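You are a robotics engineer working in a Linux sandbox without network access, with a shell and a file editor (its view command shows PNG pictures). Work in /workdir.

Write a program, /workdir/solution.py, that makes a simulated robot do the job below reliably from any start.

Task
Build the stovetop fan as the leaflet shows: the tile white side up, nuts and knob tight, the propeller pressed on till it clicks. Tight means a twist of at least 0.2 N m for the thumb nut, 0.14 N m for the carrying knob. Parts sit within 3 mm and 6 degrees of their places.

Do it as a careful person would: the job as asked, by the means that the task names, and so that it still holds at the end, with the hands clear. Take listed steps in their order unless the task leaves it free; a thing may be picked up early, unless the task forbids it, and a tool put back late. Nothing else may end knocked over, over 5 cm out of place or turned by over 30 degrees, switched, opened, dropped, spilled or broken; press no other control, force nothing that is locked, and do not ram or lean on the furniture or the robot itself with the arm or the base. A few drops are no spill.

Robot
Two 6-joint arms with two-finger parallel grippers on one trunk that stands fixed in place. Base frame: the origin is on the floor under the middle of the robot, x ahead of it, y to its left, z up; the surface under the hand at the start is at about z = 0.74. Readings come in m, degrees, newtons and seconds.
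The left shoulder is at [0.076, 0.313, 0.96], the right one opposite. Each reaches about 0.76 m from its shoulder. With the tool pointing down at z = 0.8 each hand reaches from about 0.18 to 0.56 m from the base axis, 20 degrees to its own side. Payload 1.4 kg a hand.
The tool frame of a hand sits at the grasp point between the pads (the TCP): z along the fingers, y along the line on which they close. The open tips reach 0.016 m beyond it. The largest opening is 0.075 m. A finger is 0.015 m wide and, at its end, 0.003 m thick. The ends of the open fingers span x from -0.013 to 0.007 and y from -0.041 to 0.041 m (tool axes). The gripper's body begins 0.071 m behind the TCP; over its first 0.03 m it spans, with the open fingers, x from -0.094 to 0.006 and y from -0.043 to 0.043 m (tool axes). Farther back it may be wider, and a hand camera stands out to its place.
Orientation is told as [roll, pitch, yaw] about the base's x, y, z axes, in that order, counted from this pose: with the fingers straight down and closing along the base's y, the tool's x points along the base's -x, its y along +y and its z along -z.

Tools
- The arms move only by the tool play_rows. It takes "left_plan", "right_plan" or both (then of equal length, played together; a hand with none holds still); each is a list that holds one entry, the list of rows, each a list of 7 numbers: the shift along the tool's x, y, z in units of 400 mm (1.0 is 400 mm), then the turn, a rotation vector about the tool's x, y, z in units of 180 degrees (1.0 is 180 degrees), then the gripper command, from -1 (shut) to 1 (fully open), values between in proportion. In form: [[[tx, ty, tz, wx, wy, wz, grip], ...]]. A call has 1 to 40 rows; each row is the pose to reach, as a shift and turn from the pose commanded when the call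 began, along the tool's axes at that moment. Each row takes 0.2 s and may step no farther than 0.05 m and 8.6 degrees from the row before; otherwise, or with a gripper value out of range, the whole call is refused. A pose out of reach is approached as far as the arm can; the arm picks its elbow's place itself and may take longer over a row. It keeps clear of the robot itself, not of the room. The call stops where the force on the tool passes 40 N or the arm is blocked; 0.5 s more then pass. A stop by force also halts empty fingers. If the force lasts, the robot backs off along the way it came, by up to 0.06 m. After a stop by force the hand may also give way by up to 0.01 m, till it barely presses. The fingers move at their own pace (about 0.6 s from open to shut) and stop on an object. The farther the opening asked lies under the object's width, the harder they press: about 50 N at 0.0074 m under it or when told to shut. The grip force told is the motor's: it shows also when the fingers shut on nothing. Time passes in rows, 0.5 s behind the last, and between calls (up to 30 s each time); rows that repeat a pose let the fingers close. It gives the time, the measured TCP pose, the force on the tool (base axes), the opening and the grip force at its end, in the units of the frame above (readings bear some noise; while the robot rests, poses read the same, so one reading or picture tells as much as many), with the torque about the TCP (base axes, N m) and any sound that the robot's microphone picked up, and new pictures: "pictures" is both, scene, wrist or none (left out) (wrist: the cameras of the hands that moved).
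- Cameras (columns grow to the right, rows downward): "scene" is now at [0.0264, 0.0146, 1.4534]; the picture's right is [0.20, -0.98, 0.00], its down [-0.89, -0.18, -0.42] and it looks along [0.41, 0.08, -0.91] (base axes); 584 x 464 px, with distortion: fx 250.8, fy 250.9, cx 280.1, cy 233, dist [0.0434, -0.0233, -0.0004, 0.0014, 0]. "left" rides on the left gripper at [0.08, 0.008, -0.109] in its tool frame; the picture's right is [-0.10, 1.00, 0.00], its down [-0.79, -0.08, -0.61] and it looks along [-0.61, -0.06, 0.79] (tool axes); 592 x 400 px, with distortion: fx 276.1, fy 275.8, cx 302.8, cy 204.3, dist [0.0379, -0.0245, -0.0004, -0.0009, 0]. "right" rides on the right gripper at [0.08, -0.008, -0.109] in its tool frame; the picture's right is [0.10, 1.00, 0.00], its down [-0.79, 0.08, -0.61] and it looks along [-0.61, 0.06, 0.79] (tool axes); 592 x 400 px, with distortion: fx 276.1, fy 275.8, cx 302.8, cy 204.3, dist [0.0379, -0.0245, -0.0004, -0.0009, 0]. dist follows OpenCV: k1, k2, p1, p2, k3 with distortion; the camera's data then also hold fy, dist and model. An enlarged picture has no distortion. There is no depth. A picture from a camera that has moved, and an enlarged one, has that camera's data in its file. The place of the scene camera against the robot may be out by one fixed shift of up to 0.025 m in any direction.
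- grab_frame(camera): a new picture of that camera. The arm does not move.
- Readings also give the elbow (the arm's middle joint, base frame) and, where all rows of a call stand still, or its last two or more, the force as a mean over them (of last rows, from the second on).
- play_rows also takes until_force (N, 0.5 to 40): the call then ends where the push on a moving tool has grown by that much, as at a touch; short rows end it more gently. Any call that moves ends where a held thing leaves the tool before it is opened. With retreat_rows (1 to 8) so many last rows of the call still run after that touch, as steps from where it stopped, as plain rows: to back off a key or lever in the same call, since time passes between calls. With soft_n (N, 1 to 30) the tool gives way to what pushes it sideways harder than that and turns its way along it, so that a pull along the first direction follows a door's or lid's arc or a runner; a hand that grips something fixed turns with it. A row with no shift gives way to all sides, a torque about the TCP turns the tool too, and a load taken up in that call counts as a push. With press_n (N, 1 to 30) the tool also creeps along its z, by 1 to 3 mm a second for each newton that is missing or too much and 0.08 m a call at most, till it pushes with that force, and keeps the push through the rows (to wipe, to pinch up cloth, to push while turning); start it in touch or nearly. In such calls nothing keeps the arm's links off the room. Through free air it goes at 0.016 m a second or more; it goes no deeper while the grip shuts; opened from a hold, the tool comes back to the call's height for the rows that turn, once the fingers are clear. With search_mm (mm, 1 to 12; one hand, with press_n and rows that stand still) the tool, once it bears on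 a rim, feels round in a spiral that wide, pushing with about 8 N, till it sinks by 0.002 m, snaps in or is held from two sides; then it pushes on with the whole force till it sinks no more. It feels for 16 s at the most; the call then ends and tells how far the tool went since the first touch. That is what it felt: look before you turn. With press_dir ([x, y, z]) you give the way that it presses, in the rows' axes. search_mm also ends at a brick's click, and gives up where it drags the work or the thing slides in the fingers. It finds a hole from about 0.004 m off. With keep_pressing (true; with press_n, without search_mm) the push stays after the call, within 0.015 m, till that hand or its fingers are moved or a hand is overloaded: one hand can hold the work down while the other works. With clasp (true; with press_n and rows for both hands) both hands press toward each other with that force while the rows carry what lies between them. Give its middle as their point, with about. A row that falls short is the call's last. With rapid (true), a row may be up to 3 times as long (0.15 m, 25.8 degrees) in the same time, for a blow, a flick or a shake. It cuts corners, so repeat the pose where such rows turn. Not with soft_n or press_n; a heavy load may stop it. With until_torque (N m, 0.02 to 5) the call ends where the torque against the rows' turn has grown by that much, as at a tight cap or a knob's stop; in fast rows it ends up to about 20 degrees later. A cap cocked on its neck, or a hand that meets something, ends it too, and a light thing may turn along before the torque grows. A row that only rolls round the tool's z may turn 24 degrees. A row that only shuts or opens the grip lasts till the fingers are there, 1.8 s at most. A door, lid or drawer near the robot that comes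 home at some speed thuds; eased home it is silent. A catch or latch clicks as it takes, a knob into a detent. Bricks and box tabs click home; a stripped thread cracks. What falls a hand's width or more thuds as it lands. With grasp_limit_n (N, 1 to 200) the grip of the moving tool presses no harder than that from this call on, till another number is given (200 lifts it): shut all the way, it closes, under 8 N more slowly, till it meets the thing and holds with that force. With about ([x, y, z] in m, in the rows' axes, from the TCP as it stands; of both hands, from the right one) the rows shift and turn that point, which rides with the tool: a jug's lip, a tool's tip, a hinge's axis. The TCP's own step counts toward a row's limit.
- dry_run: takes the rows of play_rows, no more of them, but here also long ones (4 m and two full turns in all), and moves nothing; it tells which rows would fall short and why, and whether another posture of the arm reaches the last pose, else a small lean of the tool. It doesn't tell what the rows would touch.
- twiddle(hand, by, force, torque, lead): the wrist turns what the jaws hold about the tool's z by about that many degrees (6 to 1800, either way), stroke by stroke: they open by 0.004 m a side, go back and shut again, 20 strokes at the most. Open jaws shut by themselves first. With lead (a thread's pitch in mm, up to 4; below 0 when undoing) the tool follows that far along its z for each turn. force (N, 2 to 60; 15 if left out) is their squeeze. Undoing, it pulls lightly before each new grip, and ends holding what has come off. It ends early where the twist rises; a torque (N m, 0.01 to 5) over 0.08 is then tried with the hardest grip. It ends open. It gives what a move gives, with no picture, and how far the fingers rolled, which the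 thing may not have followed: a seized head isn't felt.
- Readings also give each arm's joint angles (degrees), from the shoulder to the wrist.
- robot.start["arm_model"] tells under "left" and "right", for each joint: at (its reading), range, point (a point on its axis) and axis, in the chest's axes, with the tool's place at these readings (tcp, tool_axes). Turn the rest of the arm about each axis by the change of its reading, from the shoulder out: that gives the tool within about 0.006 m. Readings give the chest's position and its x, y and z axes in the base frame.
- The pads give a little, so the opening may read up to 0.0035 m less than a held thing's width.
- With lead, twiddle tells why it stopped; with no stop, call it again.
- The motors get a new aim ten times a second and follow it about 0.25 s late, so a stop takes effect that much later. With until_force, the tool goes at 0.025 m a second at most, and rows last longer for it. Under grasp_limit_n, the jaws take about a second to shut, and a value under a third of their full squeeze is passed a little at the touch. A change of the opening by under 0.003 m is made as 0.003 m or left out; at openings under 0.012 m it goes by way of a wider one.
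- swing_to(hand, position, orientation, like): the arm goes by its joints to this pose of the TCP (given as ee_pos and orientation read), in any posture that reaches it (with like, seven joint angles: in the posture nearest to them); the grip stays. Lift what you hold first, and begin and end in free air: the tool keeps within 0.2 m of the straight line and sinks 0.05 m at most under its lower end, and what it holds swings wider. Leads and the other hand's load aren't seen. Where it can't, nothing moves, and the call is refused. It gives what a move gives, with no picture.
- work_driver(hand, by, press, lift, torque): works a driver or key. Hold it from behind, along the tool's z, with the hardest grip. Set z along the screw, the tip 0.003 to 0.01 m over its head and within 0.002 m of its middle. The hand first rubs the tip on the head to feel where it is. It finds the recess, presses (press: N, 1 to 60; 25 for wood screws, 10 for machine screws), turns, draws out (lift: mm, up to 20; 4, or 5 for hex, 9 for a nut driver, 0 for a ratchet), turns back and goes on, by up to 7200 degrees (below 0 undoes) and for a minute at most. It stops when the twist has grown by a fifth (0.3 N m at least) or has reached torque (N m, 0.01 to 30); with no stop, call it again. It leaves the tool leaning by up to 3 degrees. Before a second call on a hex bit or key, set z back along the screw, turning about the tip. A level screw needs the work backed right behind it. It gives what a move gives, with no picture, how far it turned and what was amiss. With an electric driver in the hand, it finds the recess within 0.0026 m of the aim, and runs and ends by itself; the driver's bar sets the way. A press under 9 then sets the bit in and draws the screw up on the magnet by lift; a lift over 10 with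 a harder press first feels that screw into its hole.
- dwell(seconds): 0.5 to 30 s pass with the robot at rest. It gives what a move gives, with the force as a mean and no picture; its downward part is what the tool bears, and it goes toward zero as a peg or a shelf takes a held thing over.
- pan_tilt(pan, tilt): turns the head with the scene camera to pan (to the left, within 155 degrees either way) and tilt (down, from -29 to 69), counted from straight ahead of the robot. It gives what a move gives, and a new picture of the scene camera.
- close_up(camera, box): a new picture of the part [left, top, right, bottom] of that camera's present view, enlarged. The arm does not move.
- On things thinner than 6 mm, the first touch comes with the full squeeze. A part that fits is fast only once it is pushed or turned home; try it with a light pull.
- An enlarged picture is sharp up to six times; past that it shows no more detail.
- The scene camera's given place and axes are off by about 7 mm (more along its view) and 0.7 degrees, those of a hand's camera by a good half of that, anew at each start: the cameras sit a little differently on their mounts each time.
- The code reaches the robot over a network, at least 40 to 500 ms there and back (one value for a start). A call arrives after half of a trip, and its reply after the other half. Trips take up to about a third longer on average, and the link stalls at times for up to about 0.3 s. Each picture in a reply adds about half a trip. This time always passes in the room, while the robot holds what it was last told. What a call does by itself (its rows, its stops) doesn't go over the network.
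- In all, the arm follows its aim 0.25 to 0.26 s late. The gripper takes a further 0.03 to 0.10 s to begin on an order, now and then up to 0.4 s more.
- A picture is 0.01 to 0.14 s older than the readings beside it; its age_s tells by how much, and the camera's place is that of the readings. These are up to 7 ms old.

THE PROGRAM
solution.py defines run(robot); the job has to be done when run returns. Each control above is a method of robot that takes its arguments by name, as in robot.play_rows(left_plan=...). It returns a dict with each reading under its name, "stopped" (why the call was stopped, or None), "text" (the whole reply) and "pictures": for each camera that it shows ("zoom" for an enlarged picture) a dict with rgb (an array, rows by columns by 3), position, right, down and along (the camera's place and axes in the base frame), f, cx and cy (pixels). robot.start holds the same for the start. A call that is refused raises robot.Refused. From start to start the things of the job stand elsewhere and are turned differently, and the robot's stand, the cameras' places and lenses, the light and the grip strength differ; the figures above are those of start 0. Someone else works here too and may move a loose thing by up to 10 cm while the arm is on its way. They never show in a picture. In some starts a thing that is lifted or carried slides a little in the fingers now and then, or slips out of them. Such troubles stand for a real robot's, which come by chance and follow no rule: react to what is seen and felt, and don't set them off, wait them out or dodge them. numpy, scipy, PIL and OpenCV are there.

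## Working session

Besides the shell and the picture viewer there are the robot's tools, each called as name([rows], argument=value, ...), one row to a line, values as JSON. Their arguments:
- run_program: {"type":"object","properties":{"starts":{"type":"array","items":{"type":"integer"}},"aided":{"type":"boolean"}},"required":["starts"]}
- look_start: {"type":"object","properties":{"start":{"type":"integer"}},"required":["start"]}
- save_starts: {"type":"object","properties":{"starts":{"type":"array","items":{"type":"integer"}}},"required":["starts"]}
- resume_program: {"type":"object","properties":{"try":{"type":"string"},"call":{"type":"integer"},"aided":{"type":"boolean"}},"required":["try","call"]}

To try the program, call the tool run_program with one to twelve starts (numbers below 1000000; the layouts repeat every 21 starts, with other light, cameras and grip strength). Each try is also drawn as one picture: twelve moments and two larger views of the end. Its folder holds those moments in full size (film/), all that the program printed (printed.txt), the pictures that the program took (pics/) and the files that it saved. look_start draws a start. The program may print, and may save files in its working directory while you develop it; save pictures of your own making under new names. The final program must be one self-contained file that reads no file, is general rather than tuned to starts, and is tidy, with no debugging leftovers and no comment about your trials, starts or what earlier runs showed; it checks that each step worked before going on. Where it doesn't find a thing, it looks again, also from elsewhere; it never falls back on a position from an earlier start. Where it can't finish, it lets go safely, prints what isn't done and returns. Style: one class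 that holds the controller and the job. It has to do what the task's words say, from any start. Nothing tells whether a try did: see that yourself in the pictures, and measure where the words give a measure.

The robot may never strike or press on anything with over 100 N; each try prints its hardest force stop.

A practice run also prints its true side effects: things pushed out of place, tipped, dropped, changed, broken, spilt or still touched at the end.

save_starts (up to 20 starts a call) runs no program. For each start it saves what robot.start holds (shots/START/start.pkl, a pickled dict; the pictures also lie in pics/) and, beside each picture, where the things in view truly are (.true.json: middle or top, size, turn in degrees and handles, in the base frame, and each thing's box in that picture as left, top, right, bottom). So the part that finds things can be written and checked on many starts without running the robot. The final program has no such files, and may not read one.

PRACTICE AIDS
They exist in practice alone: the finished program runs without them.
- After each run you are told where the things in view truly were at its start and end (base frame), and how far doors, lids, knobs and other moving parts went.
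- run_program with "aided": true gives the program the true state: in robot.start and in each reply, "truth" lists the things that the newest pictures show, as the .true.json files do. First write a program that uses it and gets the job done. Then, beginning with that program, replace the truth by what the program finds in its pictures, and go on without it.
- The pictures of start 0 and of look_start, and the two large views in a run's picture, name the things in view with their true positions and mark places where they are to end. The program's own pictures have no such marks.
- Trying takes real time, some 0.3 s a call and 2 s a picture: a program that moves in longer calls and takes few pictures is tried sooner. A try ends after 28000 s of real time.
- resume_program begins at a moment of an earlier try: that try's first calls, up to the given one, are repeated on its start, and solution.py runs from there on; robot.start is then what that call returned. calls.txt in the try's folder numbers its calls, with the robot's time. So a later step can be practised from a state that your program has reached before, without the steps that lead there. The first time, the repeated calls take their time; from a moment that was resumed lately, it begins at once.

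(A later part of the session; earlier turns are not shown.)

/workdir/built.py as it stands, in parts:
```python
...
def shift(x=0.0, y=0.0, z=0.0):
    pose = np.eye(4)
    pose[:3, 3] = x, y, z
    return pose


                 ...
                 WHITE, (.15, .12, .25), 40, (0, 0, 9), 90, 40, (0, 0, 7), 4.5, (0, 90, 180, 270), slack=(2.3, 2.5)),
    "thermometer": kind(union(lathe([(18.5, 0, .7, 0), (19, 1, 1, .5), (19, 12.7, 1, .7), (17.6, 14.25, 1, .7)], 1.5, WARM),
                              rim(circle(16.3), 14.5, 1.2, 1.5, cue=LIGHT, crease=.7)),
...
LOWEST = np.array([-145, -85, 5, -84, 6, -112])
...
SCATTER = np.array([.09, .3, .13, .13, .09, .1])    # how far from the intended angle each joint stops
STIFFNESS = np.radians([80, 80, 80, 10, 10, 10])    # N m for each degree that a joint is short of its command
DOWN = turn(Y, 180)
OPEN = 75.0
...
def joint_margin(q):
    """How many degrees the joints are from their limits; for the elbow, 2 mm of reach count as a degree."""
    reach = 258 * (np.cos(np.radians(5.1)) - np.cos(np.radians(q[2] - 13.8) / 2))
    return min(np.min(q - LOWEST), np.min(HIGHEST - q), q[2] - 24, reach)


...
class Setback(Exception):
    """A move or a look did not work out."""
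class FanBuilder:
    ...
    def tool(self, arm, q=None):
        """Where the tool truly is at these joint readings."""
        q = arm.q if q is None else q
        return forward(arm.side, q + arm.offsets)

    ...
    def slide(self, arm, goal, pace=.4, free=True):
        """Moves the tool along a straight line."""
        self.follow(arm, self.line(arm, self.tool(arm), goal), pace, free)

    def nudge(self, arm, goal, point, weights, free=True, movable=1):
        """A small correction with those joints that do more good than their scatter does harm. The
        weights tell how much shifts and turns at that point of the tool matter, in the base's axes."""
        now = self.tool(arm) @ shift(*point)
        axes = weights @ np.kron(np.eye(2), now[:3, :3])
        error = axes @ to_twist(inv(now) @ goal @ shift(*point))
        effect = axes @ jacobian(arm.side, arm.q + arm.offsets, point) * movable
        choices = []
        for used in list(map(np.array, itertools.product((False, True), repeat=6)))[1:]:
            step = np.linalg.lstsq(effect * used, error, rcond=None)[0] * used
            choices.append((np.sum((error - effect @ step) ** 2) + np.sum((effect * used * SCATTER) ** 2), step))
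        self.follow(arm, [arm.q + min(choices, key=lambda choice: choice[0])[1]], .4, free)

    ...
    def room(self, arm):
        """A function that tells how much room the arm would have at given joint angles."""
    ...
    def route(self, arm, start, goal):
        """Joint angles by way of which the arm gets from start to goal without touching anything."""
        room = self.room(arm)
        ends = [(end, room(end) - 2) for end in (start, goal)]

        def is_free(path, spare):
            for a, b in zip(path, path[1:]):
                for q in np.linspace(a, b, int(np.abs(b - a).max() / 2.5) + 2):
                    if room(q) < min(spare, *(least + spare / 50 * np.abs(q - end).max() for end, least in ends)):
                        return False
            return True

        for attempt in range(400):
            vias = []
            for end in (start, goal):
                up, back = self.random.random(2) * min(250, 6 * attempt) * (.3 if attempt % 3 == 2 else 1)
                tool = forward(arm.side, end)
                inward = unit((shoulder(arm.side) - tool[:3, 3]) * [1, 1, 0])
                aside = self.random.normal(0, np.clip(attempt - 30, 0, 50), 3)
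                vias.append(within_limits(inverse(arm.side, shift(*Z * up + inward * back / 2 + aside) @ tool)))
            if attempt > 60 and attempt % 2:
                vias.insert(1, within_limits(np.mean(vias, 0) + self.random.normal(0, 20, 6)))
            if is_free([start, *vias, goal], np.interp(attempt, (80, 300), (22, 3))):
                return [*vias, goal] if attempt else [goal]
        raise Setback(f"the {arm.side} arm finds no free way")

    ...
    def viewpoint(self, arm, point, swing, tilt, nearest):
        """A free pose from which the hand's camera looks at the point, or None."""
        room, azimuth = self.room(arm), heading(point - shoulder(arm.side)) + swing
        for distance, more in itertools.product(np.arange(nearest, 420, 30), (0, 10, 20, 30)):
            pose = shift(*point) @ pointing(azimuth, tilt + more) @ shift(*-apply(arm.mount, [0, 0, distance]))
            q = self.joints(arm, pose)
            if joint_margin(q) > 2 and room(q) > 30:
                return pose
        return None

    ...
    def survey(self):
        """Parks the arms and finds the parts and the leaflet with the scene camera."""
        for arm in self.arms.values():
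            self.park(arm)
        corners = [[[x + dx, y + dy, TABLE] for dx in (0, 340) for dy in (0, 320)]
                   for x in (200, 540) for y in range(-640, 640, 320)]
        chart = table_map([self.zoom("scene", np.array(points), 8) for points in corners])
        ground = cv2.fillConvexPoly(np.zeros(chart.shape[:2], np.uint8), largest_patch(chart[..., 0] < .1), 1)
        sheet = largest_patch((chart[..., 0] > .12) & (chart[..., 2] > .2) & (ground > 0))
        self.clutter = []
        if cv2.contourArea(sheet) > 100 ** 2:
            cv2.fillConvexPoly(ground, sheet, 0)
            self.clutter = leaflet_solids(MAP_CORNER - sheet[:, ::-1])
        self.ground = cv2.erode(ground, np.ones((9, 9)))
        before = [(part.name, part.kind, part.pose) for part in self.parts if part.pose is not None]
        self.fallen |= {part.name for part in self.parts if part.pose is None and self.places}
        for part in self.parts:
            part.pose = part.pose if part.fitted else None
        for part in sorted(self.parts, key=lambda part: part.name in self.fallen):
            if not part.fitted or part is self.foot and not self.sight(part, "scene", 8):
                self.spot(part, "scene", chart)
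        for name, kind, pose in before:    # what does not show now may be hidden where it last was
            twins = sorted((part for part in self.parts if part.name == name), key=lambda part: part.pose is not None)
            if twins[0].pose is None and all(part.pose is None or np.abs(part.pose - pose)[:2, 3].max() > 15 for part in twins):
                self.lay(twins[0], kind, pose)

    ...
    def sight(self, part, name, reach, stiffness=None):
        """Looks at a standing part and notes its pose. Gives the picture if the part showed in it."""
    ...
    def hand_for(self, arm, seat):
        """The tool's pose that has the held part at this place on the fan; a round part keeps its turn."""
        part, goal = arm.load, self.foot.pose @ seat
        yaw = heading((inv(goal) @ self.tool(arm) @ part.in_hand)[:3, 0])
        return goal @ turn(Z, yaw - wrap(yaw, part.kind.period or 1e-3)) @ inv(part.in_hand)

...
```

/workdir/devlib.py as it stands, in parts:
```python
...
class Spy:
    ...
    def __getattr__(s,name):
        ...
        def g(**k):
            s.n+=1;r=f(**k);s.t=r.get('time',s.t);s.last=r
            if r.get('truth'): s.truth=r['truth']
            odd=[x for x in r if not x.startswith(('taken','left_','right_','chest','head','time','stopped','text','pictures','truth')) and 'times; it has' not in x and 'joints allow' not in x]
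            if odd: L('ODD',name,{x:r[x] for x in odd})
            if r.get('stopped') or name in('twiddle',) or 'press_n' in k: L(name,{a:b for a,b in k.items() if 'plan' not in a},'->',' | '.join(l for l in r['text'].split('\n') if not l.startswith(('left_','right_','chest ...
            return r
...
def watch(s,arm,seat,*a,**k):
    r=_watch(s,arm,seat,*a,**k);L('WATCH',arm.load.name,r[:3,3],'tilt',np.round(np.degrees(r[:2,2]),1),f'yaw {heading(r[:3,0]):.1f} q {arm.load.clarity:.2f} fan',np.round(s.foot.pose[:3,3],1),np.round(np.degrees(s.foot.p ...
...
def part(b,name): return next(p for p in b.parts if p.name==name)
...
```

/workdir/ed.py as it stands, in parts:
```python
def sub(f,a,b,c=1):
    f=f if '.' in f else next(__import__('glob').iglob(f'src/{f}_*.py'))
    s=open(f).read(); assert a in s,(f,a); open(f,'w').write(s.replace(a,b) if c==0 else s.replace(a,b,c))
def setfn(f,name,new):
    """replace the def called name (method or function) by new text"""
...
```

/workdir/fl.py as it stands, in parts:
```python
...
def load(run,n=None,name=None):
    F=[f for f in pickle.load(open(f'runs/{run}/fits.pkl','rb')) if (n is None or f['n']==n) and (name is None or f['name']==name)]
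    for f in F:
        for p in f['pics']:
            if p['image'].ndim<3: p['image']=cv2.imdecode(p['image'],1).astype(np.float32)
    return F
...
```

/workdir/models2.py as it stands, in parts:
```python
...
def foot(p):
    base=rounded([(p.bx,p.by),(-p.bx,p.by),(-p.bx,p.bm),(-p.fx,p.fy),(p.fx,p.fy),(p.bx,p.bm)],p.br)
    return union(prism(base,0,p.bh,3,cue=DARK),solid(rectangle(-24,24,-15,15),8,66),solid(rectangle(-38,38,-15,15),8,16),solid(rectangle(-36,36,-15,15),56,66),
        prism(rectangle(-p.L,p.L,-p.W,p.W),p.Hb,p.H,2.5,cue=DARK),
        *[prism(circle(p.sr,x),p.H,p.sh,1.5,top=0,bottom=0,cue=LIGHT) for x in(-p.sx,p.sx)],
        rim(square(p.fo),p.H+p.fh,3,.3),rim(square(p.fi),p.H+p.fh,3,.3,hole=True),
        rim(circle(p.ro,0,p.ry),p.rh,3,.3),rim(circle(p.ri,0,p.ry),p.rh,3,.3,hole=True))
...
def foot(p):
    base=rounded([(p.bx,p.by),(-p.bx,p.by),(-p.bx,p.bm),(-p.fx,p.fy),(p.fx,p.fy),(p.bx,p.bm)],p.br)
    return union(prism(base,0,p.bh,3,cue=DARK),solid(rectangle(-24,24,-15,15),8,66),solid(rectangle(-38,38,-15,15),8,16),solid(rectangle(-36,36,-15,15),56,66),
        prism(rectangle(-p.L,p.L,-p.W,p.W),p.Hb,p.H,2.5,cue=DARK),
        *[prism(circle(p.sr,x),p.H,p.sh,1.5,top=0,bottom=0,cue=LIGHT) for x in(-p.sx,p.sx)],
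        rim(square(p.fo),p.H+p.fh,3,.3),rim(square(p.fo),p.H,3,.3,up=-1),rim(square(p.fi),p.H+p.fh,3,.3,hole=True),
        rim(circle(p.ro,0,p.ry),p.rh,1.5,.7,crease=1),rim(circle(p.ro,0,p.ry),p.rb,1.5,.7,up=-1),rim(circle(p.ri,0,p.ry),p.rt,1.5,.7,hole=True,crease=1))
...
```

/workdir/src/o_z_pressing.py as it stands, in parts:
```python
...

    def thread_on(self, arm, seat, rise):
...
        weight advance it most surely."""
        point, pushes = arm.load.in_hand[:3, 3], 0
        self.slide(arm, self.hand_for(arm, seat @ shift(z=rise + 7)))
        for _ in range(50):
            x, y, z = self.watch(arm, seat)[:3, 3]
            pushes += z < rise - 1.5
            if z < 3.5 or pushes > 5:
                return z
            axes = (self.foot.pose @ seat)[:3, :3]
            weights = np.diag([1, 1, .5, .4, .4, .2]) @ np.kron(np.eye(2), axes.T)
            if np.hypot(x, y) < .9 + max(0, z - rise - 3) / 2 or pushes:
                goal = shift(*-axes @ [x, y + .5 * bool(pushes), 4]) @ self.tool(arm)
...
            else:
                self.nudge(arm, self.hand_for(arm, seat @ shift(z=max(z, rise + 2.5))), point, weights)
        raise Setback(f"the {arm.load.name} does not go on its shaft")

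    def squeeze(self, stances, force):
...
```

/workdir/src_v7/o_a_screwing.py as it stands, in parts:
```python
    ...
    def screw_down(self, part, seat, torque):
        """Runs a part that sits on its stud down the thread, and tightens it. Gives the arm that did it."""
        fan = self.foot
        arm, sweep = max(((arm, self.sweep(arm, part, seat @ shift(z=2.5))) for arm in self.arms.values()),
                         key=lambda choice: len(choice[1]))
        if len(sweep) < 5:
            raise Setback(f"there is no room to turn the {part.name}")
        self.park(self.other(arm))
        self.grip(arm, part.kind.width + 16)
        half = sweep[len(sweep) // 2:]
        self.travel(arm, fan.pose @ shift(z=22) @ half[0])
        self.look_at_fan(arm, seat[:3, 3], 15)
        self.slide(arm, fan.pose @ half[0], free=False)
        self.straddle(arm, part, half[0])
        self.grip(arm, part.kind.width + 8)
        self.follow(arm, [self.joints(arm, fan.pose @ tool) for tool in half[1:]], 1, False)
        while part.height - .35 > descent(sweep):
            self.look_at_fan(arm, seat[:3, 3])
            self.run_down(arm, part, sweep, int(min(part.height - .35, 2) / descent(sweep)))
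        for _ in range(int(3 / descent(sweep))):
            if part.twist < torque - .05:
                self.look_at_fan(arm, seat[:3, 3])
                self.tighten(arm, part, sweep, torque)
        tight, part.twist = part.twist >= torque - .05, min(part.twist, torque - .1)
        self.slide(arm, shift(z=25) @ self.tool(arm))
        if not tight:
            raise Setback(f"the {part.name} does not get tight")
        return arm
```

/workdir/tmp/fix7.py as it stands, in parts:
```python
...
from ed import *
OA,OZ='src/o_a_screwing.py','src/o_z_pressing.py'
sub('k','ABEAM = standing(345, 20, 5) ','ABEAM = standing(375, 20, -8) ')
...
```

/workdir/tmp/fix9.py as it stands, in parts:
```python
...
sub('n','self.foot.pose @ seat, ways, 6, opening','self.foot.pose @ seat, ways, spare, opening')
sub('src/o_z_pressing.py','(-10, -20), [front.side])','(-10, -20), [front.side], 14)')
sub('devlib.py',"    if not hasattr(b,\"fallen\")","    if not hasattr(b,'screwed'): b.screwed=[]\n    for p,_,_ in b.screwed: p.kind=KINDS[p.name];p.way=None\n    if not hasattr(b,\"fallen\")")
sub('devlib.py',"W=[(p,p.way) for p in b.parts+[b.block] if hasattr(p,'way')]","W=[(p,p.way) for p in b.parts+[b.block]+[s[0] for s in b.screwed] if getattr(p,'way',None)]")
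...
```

```bash
cd /workdir; python3 - <<'E'
from ed import *
OZ='src/o_z_pressing.py'
sub('e','''STIFFNESS =''','''LEVEL_SCATTER = np.array([.17, .3, .15, .5, .3, .25])    # and how far with the tool level
STIFFNESS =''')
sub('k','free=True, movable=1):','free=True, scatter=SCATTER):')
sub('k','arm.q + arm.offsets, point) * movable','arm.q + arm.offsets, point)')
sub('k','(effect * used * SCATTER)','(effect * used * scatter)')
setfn(OZ,'thread_on','''
    def thread_on(self, arm, seat, rise):
        """Steers the held part onto its shaft, as far as it slides freely."""
        point, pushes = arm.load.in_hand[:3, 3], 0
        self.slide(arm, self.hand_for(arm, seat @ shift(z=rise + 7)))
        for _ in range(60):
            x, y, z = self.watch(arm, seat)[:3, 3]
            pushes += z < rise - 1.3
            if z < 3.5 or pushes > 5:
                return
            axes = (self.foot.pose @ seat)[:3, :3]
            weights = np.diag([1, 1, .45, .32, .32, .1]) @ np.kron(np.eye(2), axes.T)
            if pushes or np.hypot(x, y) < np.interp(z - rise, (-.5, .5, 3, 13), (1.5, .9, .9, 6)):
                goal = shift(*-axes @ [x, y + .5 * bool(pushes), 4]) @ self.tool(arm)
            else:
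                goal = self.hand_for(arm, seat @ shift(z=max(z, rise + 2.5)))
            self.nudge(arm, goal, point, weights, z > rise + 4, LEVEL_SCATTER)
        raise Setback(f"the {arm.load.name} does not go on its shaft")
''')
# tight parts are at the end of their thread
sub('src/o_a_screwing.py','''        tight, part.twist = part.twist >= torque - .05, min(part.twist, torque - .1)
''','''        tight, part.twist, part.height = part.twist >= torque - .05, min(part.twist, torque - .1), 0
''')
sub('l','''part is self.foot and not self.sight(part, "scene", 8):''','''part is self.foot and not any(self.sight(part, "scene", reach) for reach in (8, 80)):''')
sub('l','if joint_margin(q) > 2 and room(q) > 30:','if joint_margin(q) > 2 and q[2] > BENT and room(q) > 30:')
sub('k','''            if is_free([start, *vias, goal],''','''            vias = [np.maximum(via, np.r_[LOWEST[:2], BENT, LOWEST[3:]]) for via in vias] if attempt else []
            if is_free([start, *vias, goal],''')
sub('k','return [*vias, goal] if attempt else [goal]','return [*vias, goal]')
sub('e','''DOWN = turn''','''BENT = 45    # with a straighter elbow than this, the arm follows badly
DOWN = turn''')
sub('devlib.py',"and 'joints allow' not in x]","and 'joints allow' not in x and x!='stops so far']")
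E
for s in 18 34 27; do echo == $s; sed -n '/STEP 1 /,/STEP 3/p' runs/073_start$s/log.txt | grep -E "STEP|PICK|setback|EXAMINE|SEARCH|REVIEW|TIP|REACH|DRAW|fit therm" | sed -E 's/ +/ /g; s/ d \[.*//; s/thermometer/th/g' | awk '/STEP 2/{p=1} p' | head -52 | cut -c1-100; done
```

```text
== 18
[170 320s] STEP 2 the th cpu 107
[170 320s] EXAMINE th
[172 328s] fit th q=0.16 at [785.12 150.39 741.28] yaw 0.8 tilt 0.1
[172 328s] fit th- q=0.34 at [819.13 181.78 744.3 ] yaw -172.7 tilt 0.1
[172 328s] fit th-- q=0.22 at [810.1 148.38 741.14] yaw 0.5 tilt 0.3
[172 328s] setback: the th is not where it seemed to be @ attempt/<lambda>/fit/make_ready/examine
[199 342s] fit th q=0.67 at [578.92 329.14 742.12] yaw 0.4 tilt 0.1
[199 342s] fit th- q=0.53 at [571.31 324.87 741.45] yaw -153.1 tilt 0.7
[199 342s] fit th-- q=0.66 at [578.34 328.78 741.64] yaw 3.7 tilt 0.2
[199 342s] EXAMINE th
[201 369s] fit th q=0.60 at [575.79 335.29 739.52] yaw -0.3 tilt 0.4
[201 369s] fit th- q=0.37 at [570.79 336.21 740.27] yaw -0.5 tilt 0.5
[201 369s] fit th-- q=0.63 at [575.08 335.23 738.76] yaw 5.7 tilt 0.4
[203 374s] fit th q=0.60 at [577.11 336.18 739.07] yaw -4.9 tilt 0.5
[203 374s] fit th- q=0.51 at [580.05 333.93 723.4 ] yaw 140.0 tilt 0.3
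[203 374s] fit th-- q=0.74 at [576.31 336.94 738.62] yaw -7.6 tilt 0.4
[205 380s] fit th q=0.63 at [577.35 331.52 739.45] yaw -2.5 tilt 0.7
[205 380s] fit th- q=0.37 at [574.14 329.18 739.38] yaw 37.2 tilt 0.6
[205 380s] fit th-- q=0.62 at [576.36 330.81 739.3 ] yaw 5.8 tilt 0.2
[205 380s] PICK th ('left', 0, 20) [577.35 331.52]
[208 388s] fit th q=0.58 at [577.78 335.15 739.94] yaw -2.5 tilt 0.8
[210 389s] fit th q=0.58 at [577.64 335.26 738.74] yaw -2.5 tilt 0.4
[212 392s] fit th q=0.68 at [577.33 334.62 739.08] yaw -2.5 tilt 0.9
[214 393s] fit th q=0.68 at [577.47 334.71 739.38] yaw -2.5 tilt 0.9
[216 395s] fit th q=0.68 at [577.32 335.11 739.25] yaw -2.5 tilt 0.9
[218 397s] fit th q=0.66 at [576.61 334.89 740.11] yaw -2.9 tilt 0.7
[218 397s] fit th q=0.66 at [576.62 334.91 740.11] yaw -2.9 tilt 0.8
[218 397s] fit th q=0.66 at [576.54 334.98 740.19] yaw -2.9 tilt 0.8
[220 400s] fit th q=0.67 at [570.55 334.27 783.46] yaw -2.8 tilt 0.1
[222 405s] fit th q=0.65 at [419.78 161.66 770.81] yaw -21.5 tilt 0.0
[228 413s] fit th q=0.60 at [421.51 161.33 741.89] yaw -21.2 tilt 1.2
[228 413s] PICK th ('right', 30, 40) [421.51 161.33]
[232 429s] fit th q=0.74 at [424.73 163.28 745.23] yaw -21.2 tilt 0.8
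[234 431s] fit th q=0.75 at [424.57 163.38 745.37] yaw -21.2 tilt 0.9
[236 434s] fit th q=0.83 at [424.45 163.04 745.45] yaw -21.2 tilt 0.9
[238 436s] fit th q=0.82 at [424.01 163.54 745.81] yaw -21.3 tilt 1.1
[240 438s] fit th q=0.81 at [416.96 160.99 784.75] yaw -21.2 tilt 0.8
[244 459s] fit th q=0.76 at [300.53 -21.05 774.74] yaw 29.7 tilt 1.7
[247 464s] fit th q=0.72 at [302.94 -16.14 761.87] yaw 29.3 tilt 6.8
[250 466s] fit th q=0.69 at [303.91 -14.1 757.32] yaw 28.7 tilt 7.2
[253 469s] fit th q=0.65 at [302.28 -16.39 751.43] yaw 28.6 tilt 6.6
[255 469s] fit th q=0.65 at [302.47 -16.09 751.39] yaw 28.6 tilt 6.7
[258 472s] fit th q=0.70 at [300.43 -18.01 753.73] yaw 28.9 tilt 7.8
[260 472s] fit th q=0.69 at [300.41 -18.02 753.74] yaw 28.9 tilt 7.8
[263 475s] fit th q=0.70 at [300.4 -17.48 753.11] yaw 28.8 tilt 8.3
[272 490s] fit th q=0.61 at [ 0.22 -57.68 8.57] yaw 74.0 tilt 0.8
[273 490s] STEP 3 the tile cpu 146
== 34
[120 254s] STEP 2 the th cpu 95
[120 254s] EXAMINE th
[122 261s] fit th q=0.22 at [796.57 73.47 729.92] yaw 0.6 tilt 0.1
[122 261s] fit th- q=0.30 at [758.77 106.26 743.24] yaw -91.5 tilt 0.2
[122 261s] fit th-- q=0.28 at [784.19 78.32 738.89] yaw 1.6 tilt 0.4
[125 276s] fit th q=0.25 at [801.3 96.95 731.99] yaw -3.0 tilt 0.4
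[125 276s] fit th- q=0.29 at [814.31 113.16 737.74] yaw -104.6 tilt 0.2
[125 276s] fit th-- q=0.26 at [779.28 90.43 745.02] yaw 0.1 tilt 0.4
[125 276s] setback: the th is not where it seemed to be @ attempt/<lambda>/fit/make_ready/examine
[153 290s] fit th q=0.32 at [772.94 80.47 740.49] yaw 5.0 tilt 0.2
[153 290s] fit th- q=0.52 at [770.48 99.94 740.32] yaw -86.9 tilt 0.4
[153 290s] fit th-- q=0.38 at [780.62 80.57 738.79] yaw 3.6 tilt 0.1
[154 290s] fit th q=0.28 at [774.13 13.61 739.53] yaw -1.1 tilt 0.1
[154 290s] fit th- q=0.47 at [778.61 3.18 739.91] yaw 90.3 tilt 0.4
[154 290s] fit th-- q=0.41 at [778.67 13.8 740.34] yaw 4.4 tilt 0.2
[155 290s] fit th q=0.23 at [763.85 89.55 740.5 ] yaw 2.0 tilt 0.0
[155 290s] fit th- q=0.52 at [770.81 100.07 740.02] yaw -86.7 tilt 0.5
[155 290s] fit th-- q=0.38 at [779.99 80.7 738.99] yaw 5.6 tilt 0.1
[156 290s] fit th q=0.17 at [ 788.37 -119.81 741.05] yaw 5.0 tilt 0.1
[156 290s] fit th- q=0.35 at [ 791.04 -117.02 739.9 ] yaw -96.3 tilt 0.8
[156 290s] fit th-- q=0.21 at [ 835.77 -120.16 740.52] yaw 2.9 tilt 0.1
[157 290s] fit th q=0.40 at [780.04 46.49 738.67] yaw -5.1 tilt 0.4
[157 290s] fit th- q=0.44 at [772.57 45.37 737.72] yaw -158.3 tilt 0.1
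[157 290s] fit th-- q=0.40 at [778.72 43.38 740.8 ] yaw 3.7 tilt 0.3
[158 290s] fit th q=0.36 at [787.76 -88.79 740.89] yaw 1.7 tilt 0.2
[158 290s] fit th- q=0.47 at [ 823.72 -105.95 739.89] yaw -95.5 tilt 0.7
[158 290s] fit th-- q=0.44 at [812.6 -88.86 739.8 ] yaw -4.8 tilt 0.2
[159 290s] fit th q=0.26 at [772.92 -20.98 741. ] yaw 1.6 tilt 0.1
[159 290s] fit th- q=0.33 at [778.59 -10.67 740. ] yaw -90.5 tilt 0.0
[159 290s] fit th-- q=0.37 at [778.74 -20.89 739.93] yaw 0.1 tilt 0.1
[160 290s] fit th q=0.27 at [ 771.51 -139.46 740.35] yaw -2.5 tilt 0.1
[160 290s] fit th- q=0.26 at [ 764.51 -105.67 740.77] yaw 26.5 tilt 0.1
[160 290s] fit th-- q=0.35 at [ 777.29 -140.15 740.48] yaw 0.6 tilt 0.2
[160 290s] EXAMINE th
[162 332s] fit th q=0.22 at [794.13 74.67 730.65] yaw 0.6 tilt 0.0
[162 332s] fit th- q=0.32 at [758.22 106.76 743.35] yaw -91.6 tilt 0.3
[162 332s] fit th-- q=0.33 at [786.2 88.25 738.02] yaw 5.5 tilt 0.4
[165 348s] fit th q=0.24 at [801.16 96.26 732.53] yaw -4.6 tilt 0.4
[165 348s] fit th- q=0.31 at [777.48 91.25 736.56] yaw -107.5 tilt 0.0
[165 348s] fit th-- q=0.24 at [786.76 94.28 742.84] yaw -3.6 tilt 0.5
[165 348s] setback: the th is not where it seemed to be @ attempt/<lambda>/fit/make_ready/examine
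[192 361s] fit th q=0.22 at [ 774.13 -175.55 740.54] yaw 2.6 tilt 0.1
[192 361s] fit th- q=0.33 at [ 819.3 -195.21 740.03] yaw 85.0 tilt 0.1
[192 361s] fit th-- q=0.37 at [ 778.29 -175.67 739.16] yaw -1.5 tilt 0.2
[193 361s] fit th q=0.18 at [ 788.25 -119.62 741.44] yaw 4.6 tilt 0.0
[193 361s] fit th- q=0.33 at [ 777.52 -149.26 739.98] yaw 85.3 tilt 0.3
[193 361s] fit th-- q=0.29 at [ 786.78 -141.56 739.94] yaw 0.1 tilt 0.1
[194 361s] fit th q=0.25 at [ 773.48 -139.85 740.16] yaw -2.2 tilt 0.1
[194 361s] fit th- q=0.33 at [ 777.48 -149.39 740.1 ] yaw 86.0 tilt 0.3
[194 361s] fit th-- q=0.34 at [ 778.17 -140.52 739.83] yaw -0.3 tilt 0.2
[195 361s] fit th q=0.23 at [772.59 -51.89 741.46] yaw 1.3 tilt 0.2
[195 361s] fit th- q=0.24 at [764.04 -21.14 740.55] yaw -0.4 tilt 0.0
== 27
[123 251s] STEP 2 the th cpu 73
[123 251s] PICK th ('left', 330, 0) [512.74 306.27]
[126 257s] fit th q=0.50 at [514.95 310.98 739.94] yaw -0.2 tilt 0.1
[128 259s] fit th q=0.61 at [514.99 309.37 739.3 ] yaw -0.2 tilt 0.4
[130 261s] fit th q=0.68 at [514.28 308.51 739.86] yaw -0.2 tilt 0.3
[132 263s] fit th q=0.71 at [514.83 309.29 740.09] yaw -0.2 tilt 0.2
[134 265s] fit th q=0.70 at [514.61 309.83 740.08] yaw -0.2 tilt 0.2
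[136 267s] fit th q=0.71 at [514.6 310.07 739.95] yaw -0.2 tilt 0.2
[138 269s] fit th q=0.71 at [514.81 310.21 739.86] yaw -0.2 tilt 0.2
[140 271s] fit th q=0.70 at [514.52 310.25 739.75] yaw -0.2 tilt 0.2
[142 272s] fit th q=0.68 at [514.54 310.31 739.85] yaw -0.2 tilt 0.1
[144 274s] fit th q=0.63 at [514.08 310.65 742.44] yaw -0.1 tilt 1.0
[144 274s] fit th q=0.64 at [514.08 310.65 742.43] yaw -0.1 tilt 1.0
[144 274s] fit th q=0.64 at [514.11 310.65 742.4 ] yaw -0.1 tilt 1.1
[146 277s] fit th q=0.63 at [511.82 311.03 785.28] yaw -0.2 tilt 0.3
[148 282s] fit th q=0.61 at [377.81 199.97 769.65] yaw 12.8 tilt 0.7
[154 290s] fit th q=0.60 at [377.89 202.02 739.44] yaw 12.7 tilt 0.4
[154 290s] PICK th ('right', 30, 35) [377.89 202.02]
[159 307s] fit th q=0.04 at [398.72 222.45 739.97] yaw 12.7 tilt 0.4
[159 307s] setback: the th is not where it was @ lean_in/bring/fetch/pick/pick/approach
[183 320s] fit th q=0.57 at [310.58 133.25 742.5 ] yaw -6.4 tilt 0.3
[183 320s] fit th- q=0.40 at [313.46 131.03 742.85] yaw 179.7 tilt 0.2
[183 320s] fit th-- q=0.71 at [311.76 133.77 737.15] yaw -1.3 tilt 0.3
[184 320s] fit th q=0.57 at [310.13 133.1 743.8 ] yaw -0.7 tilt 0.4
[184 320s] fit th- q=0.42 at [313.78 131.4 742.06] yaw -179.4 tilt 0.0
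[184 320s] fit th-- q=0.67 at [311.1 133.46 739.04] yaw 6.2 tilt 0.3
[185 320s] fit th q=0.17 at [311.16 138.44 739.66] yaw 2.5 tilt 0.3
[185 320s] fit th- q=0.33 at [307.56 140.84 739.73] yaw -97.2 tilt 0.2
[185 320s] fit th-- q=0.14 at [312.56 141.81 741. ] yaw -0.0 tilt 0.1
[186 320s] fit th q=0.20 at [305.98 137.9 739.54] yaw -0.3 tilt 0.1
[186 320s] fit th- q=0.30 at [298.88 140.79 741.78] yaw -55.1 tilt 0.1
[186 320s] fit th-- q=0.18 at [309.35 139.16 741.35] yaw 3.2 tilt 0.1
[187 320s] fit th q=0.13 at [324.62 134.2 739.18] yaw -6.3 tilt 0.1
[187 320s] fit th- q=0.26 at [319.35 128.82 739.18] yaw 135.2 tilt 0.0
[187 320s] fit th-- q=0.07 at [341.93 110.7 739.8 ] yaw 0.0 tilt 0.2
[187 320s] EXAMINE th
[190 346s] fit th q=0.72 at [311.85 135.44 740.27] yaw -3.5 tilt 0.6
[190 346s] fit th- q=0.48 at [312.28 133.71 727.41] yaw 107.3 tilt 0.1
[190 346s] fit th-- q=0.75 at [311.77 135.8 739.27] yaw -4.7 tilt 0.4
[192 356s] fit th q=0.56 at [310.96 131.74 740.1 ] yaw 1.9 tilt 0.4
[192 356s] fit th- q=0.37 at [310.39 131.42 737.83] yaw 5.2 tilt 0.0
[192 356s] fit th-- q=0.60 at [312.74 131.78 737.52] yaw -3.9 tilt 0.3
[192 356s] PICK th ('left', 60, 0) [310.96 131.74]
[195 364s] fit th q=0.55 at [311.46 132.99 738.81] yaw 1.9 tilt 1.2
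[197 366s] fit th q=0.62 at [311.68 133.96 740.28] yaw 1.9 tilt 0.8
[199 369s] fit th q=0.63 at [310.6 133.4 740.63] yaw 1.9 tilt 0.6
[201 370s] fit th q=0.62 at [309.92 132.64 743.66] yaw 1.8 tilt 0.3
[201 370s] fit th q=0.62 at [309.92 132.65 743.65] yaw 1.7 tilt 0.3
[201 370s] fit th q=0.63 at [309.93 132.72 743.58] yaw 1.7 tilt 0.4
[203 374s] fit th q=0.62 at [311.87 131.65 795.75] yaw 1.5 tilt 0.8
[205 382s] fit th q=0.64 at [341.45 198.38 768.79] yaw -79.8 tilt 0.5
[211 390s] fit th q=0.73 at [339.52 197.97 739.95] yaw -79.7 tilt 0.3
```

```bash
cd /workdir; ls; wc -l src/*.py; cat mk.sh; diff -r src src_v7 | head -150
```

```text
__pycache__
ba.py
ba2.py
ba3.py
ba_f.py
built.py
cal1.py
cal2.py
dev_a.py
dev_b.py
dev_c.py
dev_data.py
dev_nut.py
dev_servo.py
devlib.py
ed.py
feas.py
fl.py
kin.py
lg
mk.sh
mock.py
mock2.py
models2.py
models_cal.py
mont.py
off.py
pics
plot.py
runs
shots
site_eval.py
solution.py
src
src_v1
src_v2
src_v3
src_v4
src_v5
src_v6
src_v7
st.py
start0
t.py
t2.py
tmp
views.py
    82 src/a_geometry.py
   143 src/b_shapes.py
   151 src/c_parts.py
   229 src/d_vision.py
    78 src/e_arms.py
   107 src/f_gripper.py
   251 src/k_motion.py
   254 src/l_looking.py
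   261 src/m_handling.py
   236 src/n_fitting.py
    96 src/o_a_screwing.py
    98 src/o_z_pressing.py
   131 src/p_job.py
  2117 total
#!/bin/bash
cd /workdir; python3 - "$@" <<'P'
import sys,glob
parts=[open(f).read().rstrip('\n') for f in sorted(glob.glob('src/*.py'))]
out=''
for p in parts: out+=('' if not out else '\n\n' if p.startswith('    ') else '\n\n\n')+p
open('built.py','w').write(out+'\n')
for f in sys.argv[1:]: out+='\n\n\n'+open(f).read()
open('solution.py','w').write(out.rstrip('\n')+'\n')
P
diff -r src/e_arms.py src_v7/e_arms.py
7d6
< LEVEL_SCATTER = np.array([.17, .3, .15, .5, .3, .25])    # and how far with the tool level
9d7
< BENT = 45    # with a straighter elbow than this, the arm follows badly
diff -r src/k_motion.py src_v7/k_motion.py
146c146
<     def nudge(self, arm, goal, point, weights, free=True, scatter=SCATTER):
---
>     def nudge(self, arm, goal, point, weights, free=True, movable=1):
152c152
<         effect = axes @ jacobian(arm.side, arm.q + arm.offsets, point)
---
>         effect = axes @ jacobian(arm.side, arm.q + arm.offsets, point) * movable
156c156
<             choices.append((np.sum((error - effect @ step) ** 2) + np.sum((effect * used * scatter) ** 2), step))
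---
>             choices.append((np.sum((error - effect @ step) ** 2) + np.sum((effect * used * SCATTER) ** 2), step))
223d222
<             vias = [np.maximum(via, np.r_[LOWEST[:2], BENT, LOWEST[3:]]) for via in vias] if attempt else []
225c224
<                 return [*vias, goal]
---
>                 return [*vias, goal] if attempt else [goal]
diff -r src/l_looking.py src_v7/l_looking.py
57c57
<             if joint_margin(q) > 2 and q[2] > BENT and room(q) > 30:
---
>             if joint_margin(q) > 2 and room(q) > 30:
86c86
<             if not part.fitted or part is self.foot and not any(self.sight(part, "scene", reach) for reach in (8, 80)):
---
>             if not part.fitted or part is self.foot and not self.sight(part, "scene", 8):
diff -r src/o_a_screwing.py src_v7/o_a_screwing.py
92c92
<         tight, part.twist, part.height = part.twist >= torque - .05, min(part.twist, torque - .1), 0
---
>         tight, part.twist = part.twist >= torque - .05, min(part.twist, torque - .1)
diff -r src/o_z_pressing.py src_v7/o_z_pressing.py
43c43,44
<         """Steers the held part onto its shaft, as far as it slides freely."""
---
>         """Steers the held part onto its shaft, as far as it slides freely. The joints that bear little
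>         weight advance it most surely."""
46c47
<         for _ in range(60):
---
>         for _ in range(50):
48c49
<             pushes += z < rise - 1.3
---
>             pushes += z < rise - 1.5
50c51
<                 return
---
>                 return z
52,53c53,54
<             weights = np.diag([1, 1, .45, .32, .32, .1]) @ np.kron(np.eye(2), axes.T)
<             if pushes or np.hypot(x, y) < np.interp(z - rise, (-.5, .5, 3, 13), (1.5, .9, .9, 6)):
---
>             weights = np.diag([1, 1, .5, .4, .4, .2]) @ np.kron(np.eye(2), axes.T)
>             if np.hypot(x, y) < .9 + max(0, z - rise - 3) / 2 or pushes:
54a56
>                 self.nudge(arm, goal, point, weights, z > rise + 4, [1, 0, 0, 1, 1, 1])
56,57c58
<                 goal = self.hand_for(arm, seat @ shift(z=max(z, rise + 2.5)))
<             self.nudge(arm, goal, point, weights, z > rise + 4, LEVEL_SCATTER)
---
>                 self.nudge(arm, self.hand_for(arm, seat @ shift(z=max(z, rise + 2.5))), point, weights)
```

```bash
cd /workdir; cat src/l_looking.py
```

```text
    # ------------------------------------------------------------ looking

    def camera(self, name):
        """That camera's whole view as it is now, without a new picture."""
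        if name == "scene":
            return dict(self.cameras[name], pose=self.cameras[name]["pose"] @ self.head_error)
        return dict(self.cameras[name], pose=self.tool(self.arms[name]) @ self.arms[name].mount)

    def zoom(self, name, points, margin):
        """An enlarged picture of these points and of a margin round them."""
        view = self.camera(name)
        pixels, depth = project(view, points)
        size, spare = view["size"], (margin * view["f"] / depth)[:, None]
        low, high = np.clip((pixels - spare).min(0), 0, size), np.clip((pixels + spare).max(0), 0, size)
        half = size * np.clip(np.max((high - low) / size), 1 / 6, .98) / 2
        middle = np.clip((low + high) / 2, half, size - half)
        reply = self.call("close_up", camera=name, box=[int(v) for v in (*(middle - half), *(middle + half))])
        picture = make_picture(reply["pictures"]["zoom"])
        if name in self.arms:    # the camera's given pose tells the joint angles with less noise than the readings
            arm = self.arms[name]
            arm.looks += 1
            arm.told_mount = blend(arm.told_mount, inv(arm.read) @ picture["pose"], 1 / min(arm.looks, 12))
            arm.q = inverse(name, picture["pose"] @ inv(arm.told_mount))
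        pose = self.camera(name)["pose"]
        hands = [moved(gripper_shape(arm.width), inv(pose) @ self.tool(arm))["solids"][:-1] for arm in self.arms.values()]
        return dict(picture, pose=pose, hands=sum(hands, []))

    def blockers(self, without=()):
        """The solids, other than the hands, that may hide something."""
        solids = TRUNK["solids"][:1]
        for part in self.parts:
            if part.pose is not None and not any(part is other for other in without):
                pose = part.pose if part.hand is None else self.tool(part.hand) @ part.in_hand
                solids += [planes @ inv(pose) for planes in part.shape["solids"]]
        return solids

    def find_mount(self, arm):
        """Finds where the hand's camera truly sits from the outline of the fingers."""
        for azimuth in (0, -30, 30):
            self.travel(arm, shift(200, 300 * SIDES[arm.side], 950) @ pointing(azimuth, 10))
            self.grip(arm, 50)
            outline, tool = finger_outline(arm.width), self.tool(arm)
            picture = dict(self.zoom(arm.side, apply(tool, outline["point"]), 10), hands=[])
            guesses = [tool @ shift(*arm.mount[:3, 2] * depth) for depth in range(-18, 19, 6)]
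            pose, quality = search_pose(outline, guesses, [picture], leeway([8, 8, 8, .15, .15, .15]), reach=12)
            if quality > .6:
                arm.mount = inv(pose) @ picture["pose"]
                return
        raise Setback(f"the {arm.side} camera does not show the fingers")

    def viewpoint(self, arm, point, swing, tilt, nearest):
        """A free pose from which the hand's camera looks at the point, or None."""
        room, azimuth = self.room(arm), heading(point - shoulder(arm.side)) + swing
        for distance, more in itertools.product(np.arange(nearest, 420, 30), (0, 10, 20, 30)):
            pose = shift(*point) @ pointing(azimuth, tilt + more) @ shift(*-apply(arm.mount, [0, 0, distance]))
            q = self.joints(arm, pose)
            if joint_margin(q) > 2 and q[2] > BENT and room(q) > 30:
                return pose
        return None

    def visit(self, arm, viewpoint):
        """Goes to a viewpoint and takes the fingers out of the picture."""
        self.travel(arm, viewpoint)
        if arm.opening < OPEN:
            self.grip(arm, OPEN)

    def survey(self):
        """Parks the arms and finds the parts and the leaflet with the scene camera."""
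        for arm in self.arms.values():
            self.park(arm)
        corners = [[[x + dx, y + dy, TABLE] for dx in (0, 340) for dy in (0, 320)]
                   for x in (200, 540) for y in range(-640, 640, 320)]
        chart = table_map([self.zoom("scene", np.array(points), 8) for points in corners])
        ground = cv2.fillConvexPoly(np.zeros(chart.shape[:2], np.uint8), largest_patch(chart[..., 0] < .1), 1)
        sheet = largest_patch((chart[..., 0] > .12) & (chart[..., 2] > .2) & (ground > 0))
        self.clutter = []
        if cv2.contourArea(sheet) > 100 ** 2:
            cv2.fillConvexPoly(ground, sheet, 0)
            self.clutter = leaflet_solids(MAP_CORNER - sheet[:, ::-1])
        self.ground = cv2.erode(ground, np.ones((9, 9)))
        before = [(part.name, part.kind, part.pose) for part in self.parts if part.pose is not None]
        self.fallen |= {part.name for part in self.parts if part.pose is None and self.places}
        for part in self.parts:
            part.pose = part.pose if part.fitted else None
        for part in sorted(self.parts, key=lambda part: part.name in self.fallen):
            if not part.fitted or part is self.foot and not any(self.sight(part, "scene", reach) for reach in (8, 80)):
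                self.spot(part, "scene", chart)
        for name, kind, pose in before:    # what does not show now may be hidden where it last was
            twins = sorted((part for part in self.parts if part.name == name), key=lambda part: part.pose is not None)
            if twins[0].pose is None and all(part.pose is None or np.abs(part.pose - pose)[:2, 3].max() > 15 for part in twins):
                self.lay(twins[0], kind, pose)

    def lay(self, part, kind, pose):
        """Notes how and where a part lies."""
        part.shape = part.shape if kind is part.kind else kind.shape
        part.kind, part.pose = kind, pose

    def search(self, part):
        """Looks for a part with the hands' cameras, over one stretch of the table after another."""
        self.fallen.add(part.name)
        for arm in self.arms.values():
            self.park(self.other(arm))
            for x, y in ((420, 60), (620, 130), (620, 380), (380, 330)):
                point = np.array([x, y * SIDES[arm.side], TABLE])
                tool = self.viewpoint(arm, point, 0, 10, 330)
                if tool is not None:
                    self.visit(arm, tool)
                    self.spot(part, arm.side, table_map([self.zoom(arm.side, point[None], 400)]))
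                    if part.pose is not None:
                        return
        raise Setback(f"the {part.name} is not to be seen")

    def spot(self, part, name, chart):
        """Tries the likeliest patches of that camera's map for the part, and notes its pose, or None."""
        eye, taken = self.camera(name)["pose"][:3, 3], np.zeros_like(self.ground)
        for other in self.parts:
            if other is not part and other.pose is not None:
                cv2.fillConvexPoly(taken, cv2.convexHull(map_pixels(apply(other.pose, other.shape["point"]), eye)), 1)
        allowed = (self.ground > cv2.dilate(taken, np.ones((7, 7)))) & IN_REACH
        kinds = LYING[part.name] if part.name in self.fallen else [KINDS[part.name]]
        best = (.42 if name == "scene" else .55, kinds[0], None)
        for kind in kinds[:2]:
            for point in colour_spots(chart, allowed, kind.colour, kind.spread, kind.size, 4):
                if best[0] < .66:
                    best = max(best, *self.recognise(part, kinds, name, point), key=lambda fit: fit[0])
        self.lay(part, *best[1:])

    def recognise(self, part, kinds, name, toward):
        """Looks toward a point for the part. For each kind that it may lie as, gives the share of edges
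        found, that kind and the pose."""
        picture, fits = self.zoom(name, toward[None], part.kind.size + 20), []
        eye = picture["pose"][:3, 3]
        for kind in kinds:
            point = eye + (toward - eye) * (TABLE + kind.middle[2] - eye[2]) / (toward[2] - eye[2])
            guesses = [shift(*point) @ turn(Z, yaw) @ shift(*-kind.middle)
                       for yaw in np.arange(0, max(kind.period, 1), 8 if kind.size > 50 else 12)]
            pose, quality = search_pose(part.shape if part is self.foot else kind.shape, guesses, [picture],
                                        leeway([50, 50, self.head_doubt, .5, .5, 10]), self.blockers([part]),
                                        reach=8 + kind.size / 4, tries=8, level=TABLE)
            if kind.white is not None and kind.white != is_white(picture, apply(pose, Z * kind.top)):
                quality -= .15
            fits.append((quality, kind, pose))
        return fits

    def sight(self, part, name, reach, stiffness=None):
        """Looks at a standing part and notes its pose. Gives the picture if the part showed in it."""
        picture = self.zoom(name, apply(part.pose, part.shape["point"]), reach + 3)
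        stiffness = leeway([30, 30, 2.5, .7, .7, 10 if part.kind.period else .01]) if stiffness is None else stiffness
        yaws = np.linspace(-1, 1, 2 * int(reach / 8) + 1) * reach / 3 if part.kind.period and reach >= 8 else [0]
        guesses = [part.pose @ turn(Z, yaw) for yaw in yaws]
        pose, quality = search_pose(part.shape, guesses, [picture], stiffness, self.blockers([part]), reach, 5,
                                    part.pose[2, 3])
        if quality < SEEN:
            return None
        part.pose = pose
        return picture

    def approach(self, part, arm, reach):
        """Looks at the part that the hand is about to take; if it is not there, it counts as lost."""
        picture = self.sight(part, arm.side, reach)
        if picture is None:
            part.pose = None
            raise Setback(f"the {part.name} is not where it was")
        return picture

    def walk_round(self, part):
        """Takes a hand's camera to one close view of the part after another; yields the arm each time."""
        arms = sorted(self.arms.values(), key=lambda arm: np.linalg.norm(part.pose[:3, 3] - shoulder(arm.side)))
        for arm, swing in itertools.product(arms, (0, -40, 40)):
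            tool = self.viewpoint(arm, apply(part.pose, part.kind.middle), swing, 10, 200)
            if tool is not None:
                self.park(self.other(arm))
                self.visit(arm, tool)
                yield arm

    def examine(self, part):
        """Finds out from close by how a part lies that may have fallen."""
        point, totals = apply(part.pose, part.kind.middle), 0
        for arm in self.walk_round(part):
            fits = self.recognise(part, LYING[part.name], arm.side, point)
            if max(fit[0] for fit in fits) > SEEN:
                totals = totals + np.array([fit[0] for fit in fits])
                self.lay(part, *fits[np.argmax(totals)][1:])
                if np.ptp(np.sort(totals)[-2:]) > .14:
                    break
        if not np.any(totals):
            part.pose = None
            raise Setback(f"the {part.name} is not where it seemed to be")

    def find_front(self, block):
        """Only its pocket tells the block's front from its back: looks for that till it is sure."""
        evidence = 0
        for arm in self.walk_round(block):
            picture = self.approach(block, arm, 22)
            for sign, yaw in ((1, 0), (-1, 180)):
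                evidence += sign * pocket_evidence(block.shape, block.pose @ turn(Z, yaw), picture, self.blockers([block]))
            if abs(evidence) > 8:
                break
        block.pose = block.pose @ turn(Z, 180 * (evidence < 0))

    def catch_sight(self, arm, doubt):
        """The foot's pose as seen from the hand's camera, or None. Each reading of the wrist may be off
        by the doubt, in degrees."""
        foot = self.foot
        picture = self.zoom(arm.side, apply(foot.pose, foot.shape["point"]), 10 + 4 * doubt)
        known = ([picture], leeway([50, 50, 50, 5, 5, 10]), self.blockers([foot]))
        guesses = [self.tool(arm) @ inv(self.tool(arm, arm.q + [0, 0, 0, *errors])) @ foot.pose
                   for errors in itertools.product(np.linspace(-doubt, doubt, 5 if doubt > 5 else 3), repeat=3)]
        pose = search_pose(foot.shape, guesses, *known, 20, 8)[0]
        pose, quality = search_pose(foot.shape, [pose @ turn(Z, yaw) for yaw in (-3, 0, 3)], *known, 8, 5)
        return inv(picture["pose"]) @ pose if quality > SEEN + .08 else None

    def calibrate(self):
        """Looks at the foot with all cameras, and works out by how much the joint readings and the
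        scene camera's given pose are off."""
        foot, place = self.foot, len(self.places)
        if self.sight(foot, "scene", 15, leeway([50, 50, 50, 1, 1, 10])):
            self.views.append((place, None, self.cameras["scene"]["pose"], inv(self.camera("scene")["pose"]) @ foot.pose))
        self.places.append(foot.pose[:, :])
        self.adjust()
        for arm in self.arms.values():
            before = count = sum(view[1] is arm for view in self.views)
            for swing, tilt in ((0, 0), (-40, 0), (40, 0), (0, 25), (-30, 20), (30, 20)):
                pose = self.viewpoint(arm, apply(foot.pose, foot.kind.middle), swing, tilt, 240)
                if pose is None or count >= max(4, before + 2):
                    continue
                self.visit(arm, pose)
                seen = self.catch_sight(arm, 2.5 if count else 10)
                if seen is not None:
                    self.views.append((place, arm, arm.q, seen))
                    self.adjust()
                    count += 1
            self.park(arm)
            if count < 2:
                raise Setback(f"the {arm.side} camera does not show the foot")

    def adjust(self):
        """Fits the joints' offsets, the scene camera's error and the foot's places to all views."""
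        def unpack(values):
            self.arms["left"].offsets, self.arms["right"].offsets = values[:6], values[6:12]
            self.head_error = from_twist(values[12:18])
            return [standing(*place) for place in values[18:].reshape(-1, 3)]

        def misfit(values):
            places, misses = unpack(values), [values[:18] / DOUBTS]
            for place, arm, reading, seen in self.views:
                camera = reading @ self.head_error if arm is None else self.tool(arm, reading) @ arm.mount
                spread = [1.5, 1.5, 4, 1, 1, .4] if arm is None else [1, 1, 1, .35, .35, .3]
                misses.append(to_twist(inv(places[place]) @ camera @ seen) / spread)
            return np.concatenate(misses)

        guess = np.r_[np.zeros(18), np.ravel([[*pose[:2, 3], heading(pose[:3, 0])] for pose in self.places])]
        self.places = unpack(least_squares(misfit, guess, loss="soft_l1", f_scale=2).x)
        self.foot.pose, self.head_doubt = self.places[-1], 4
```

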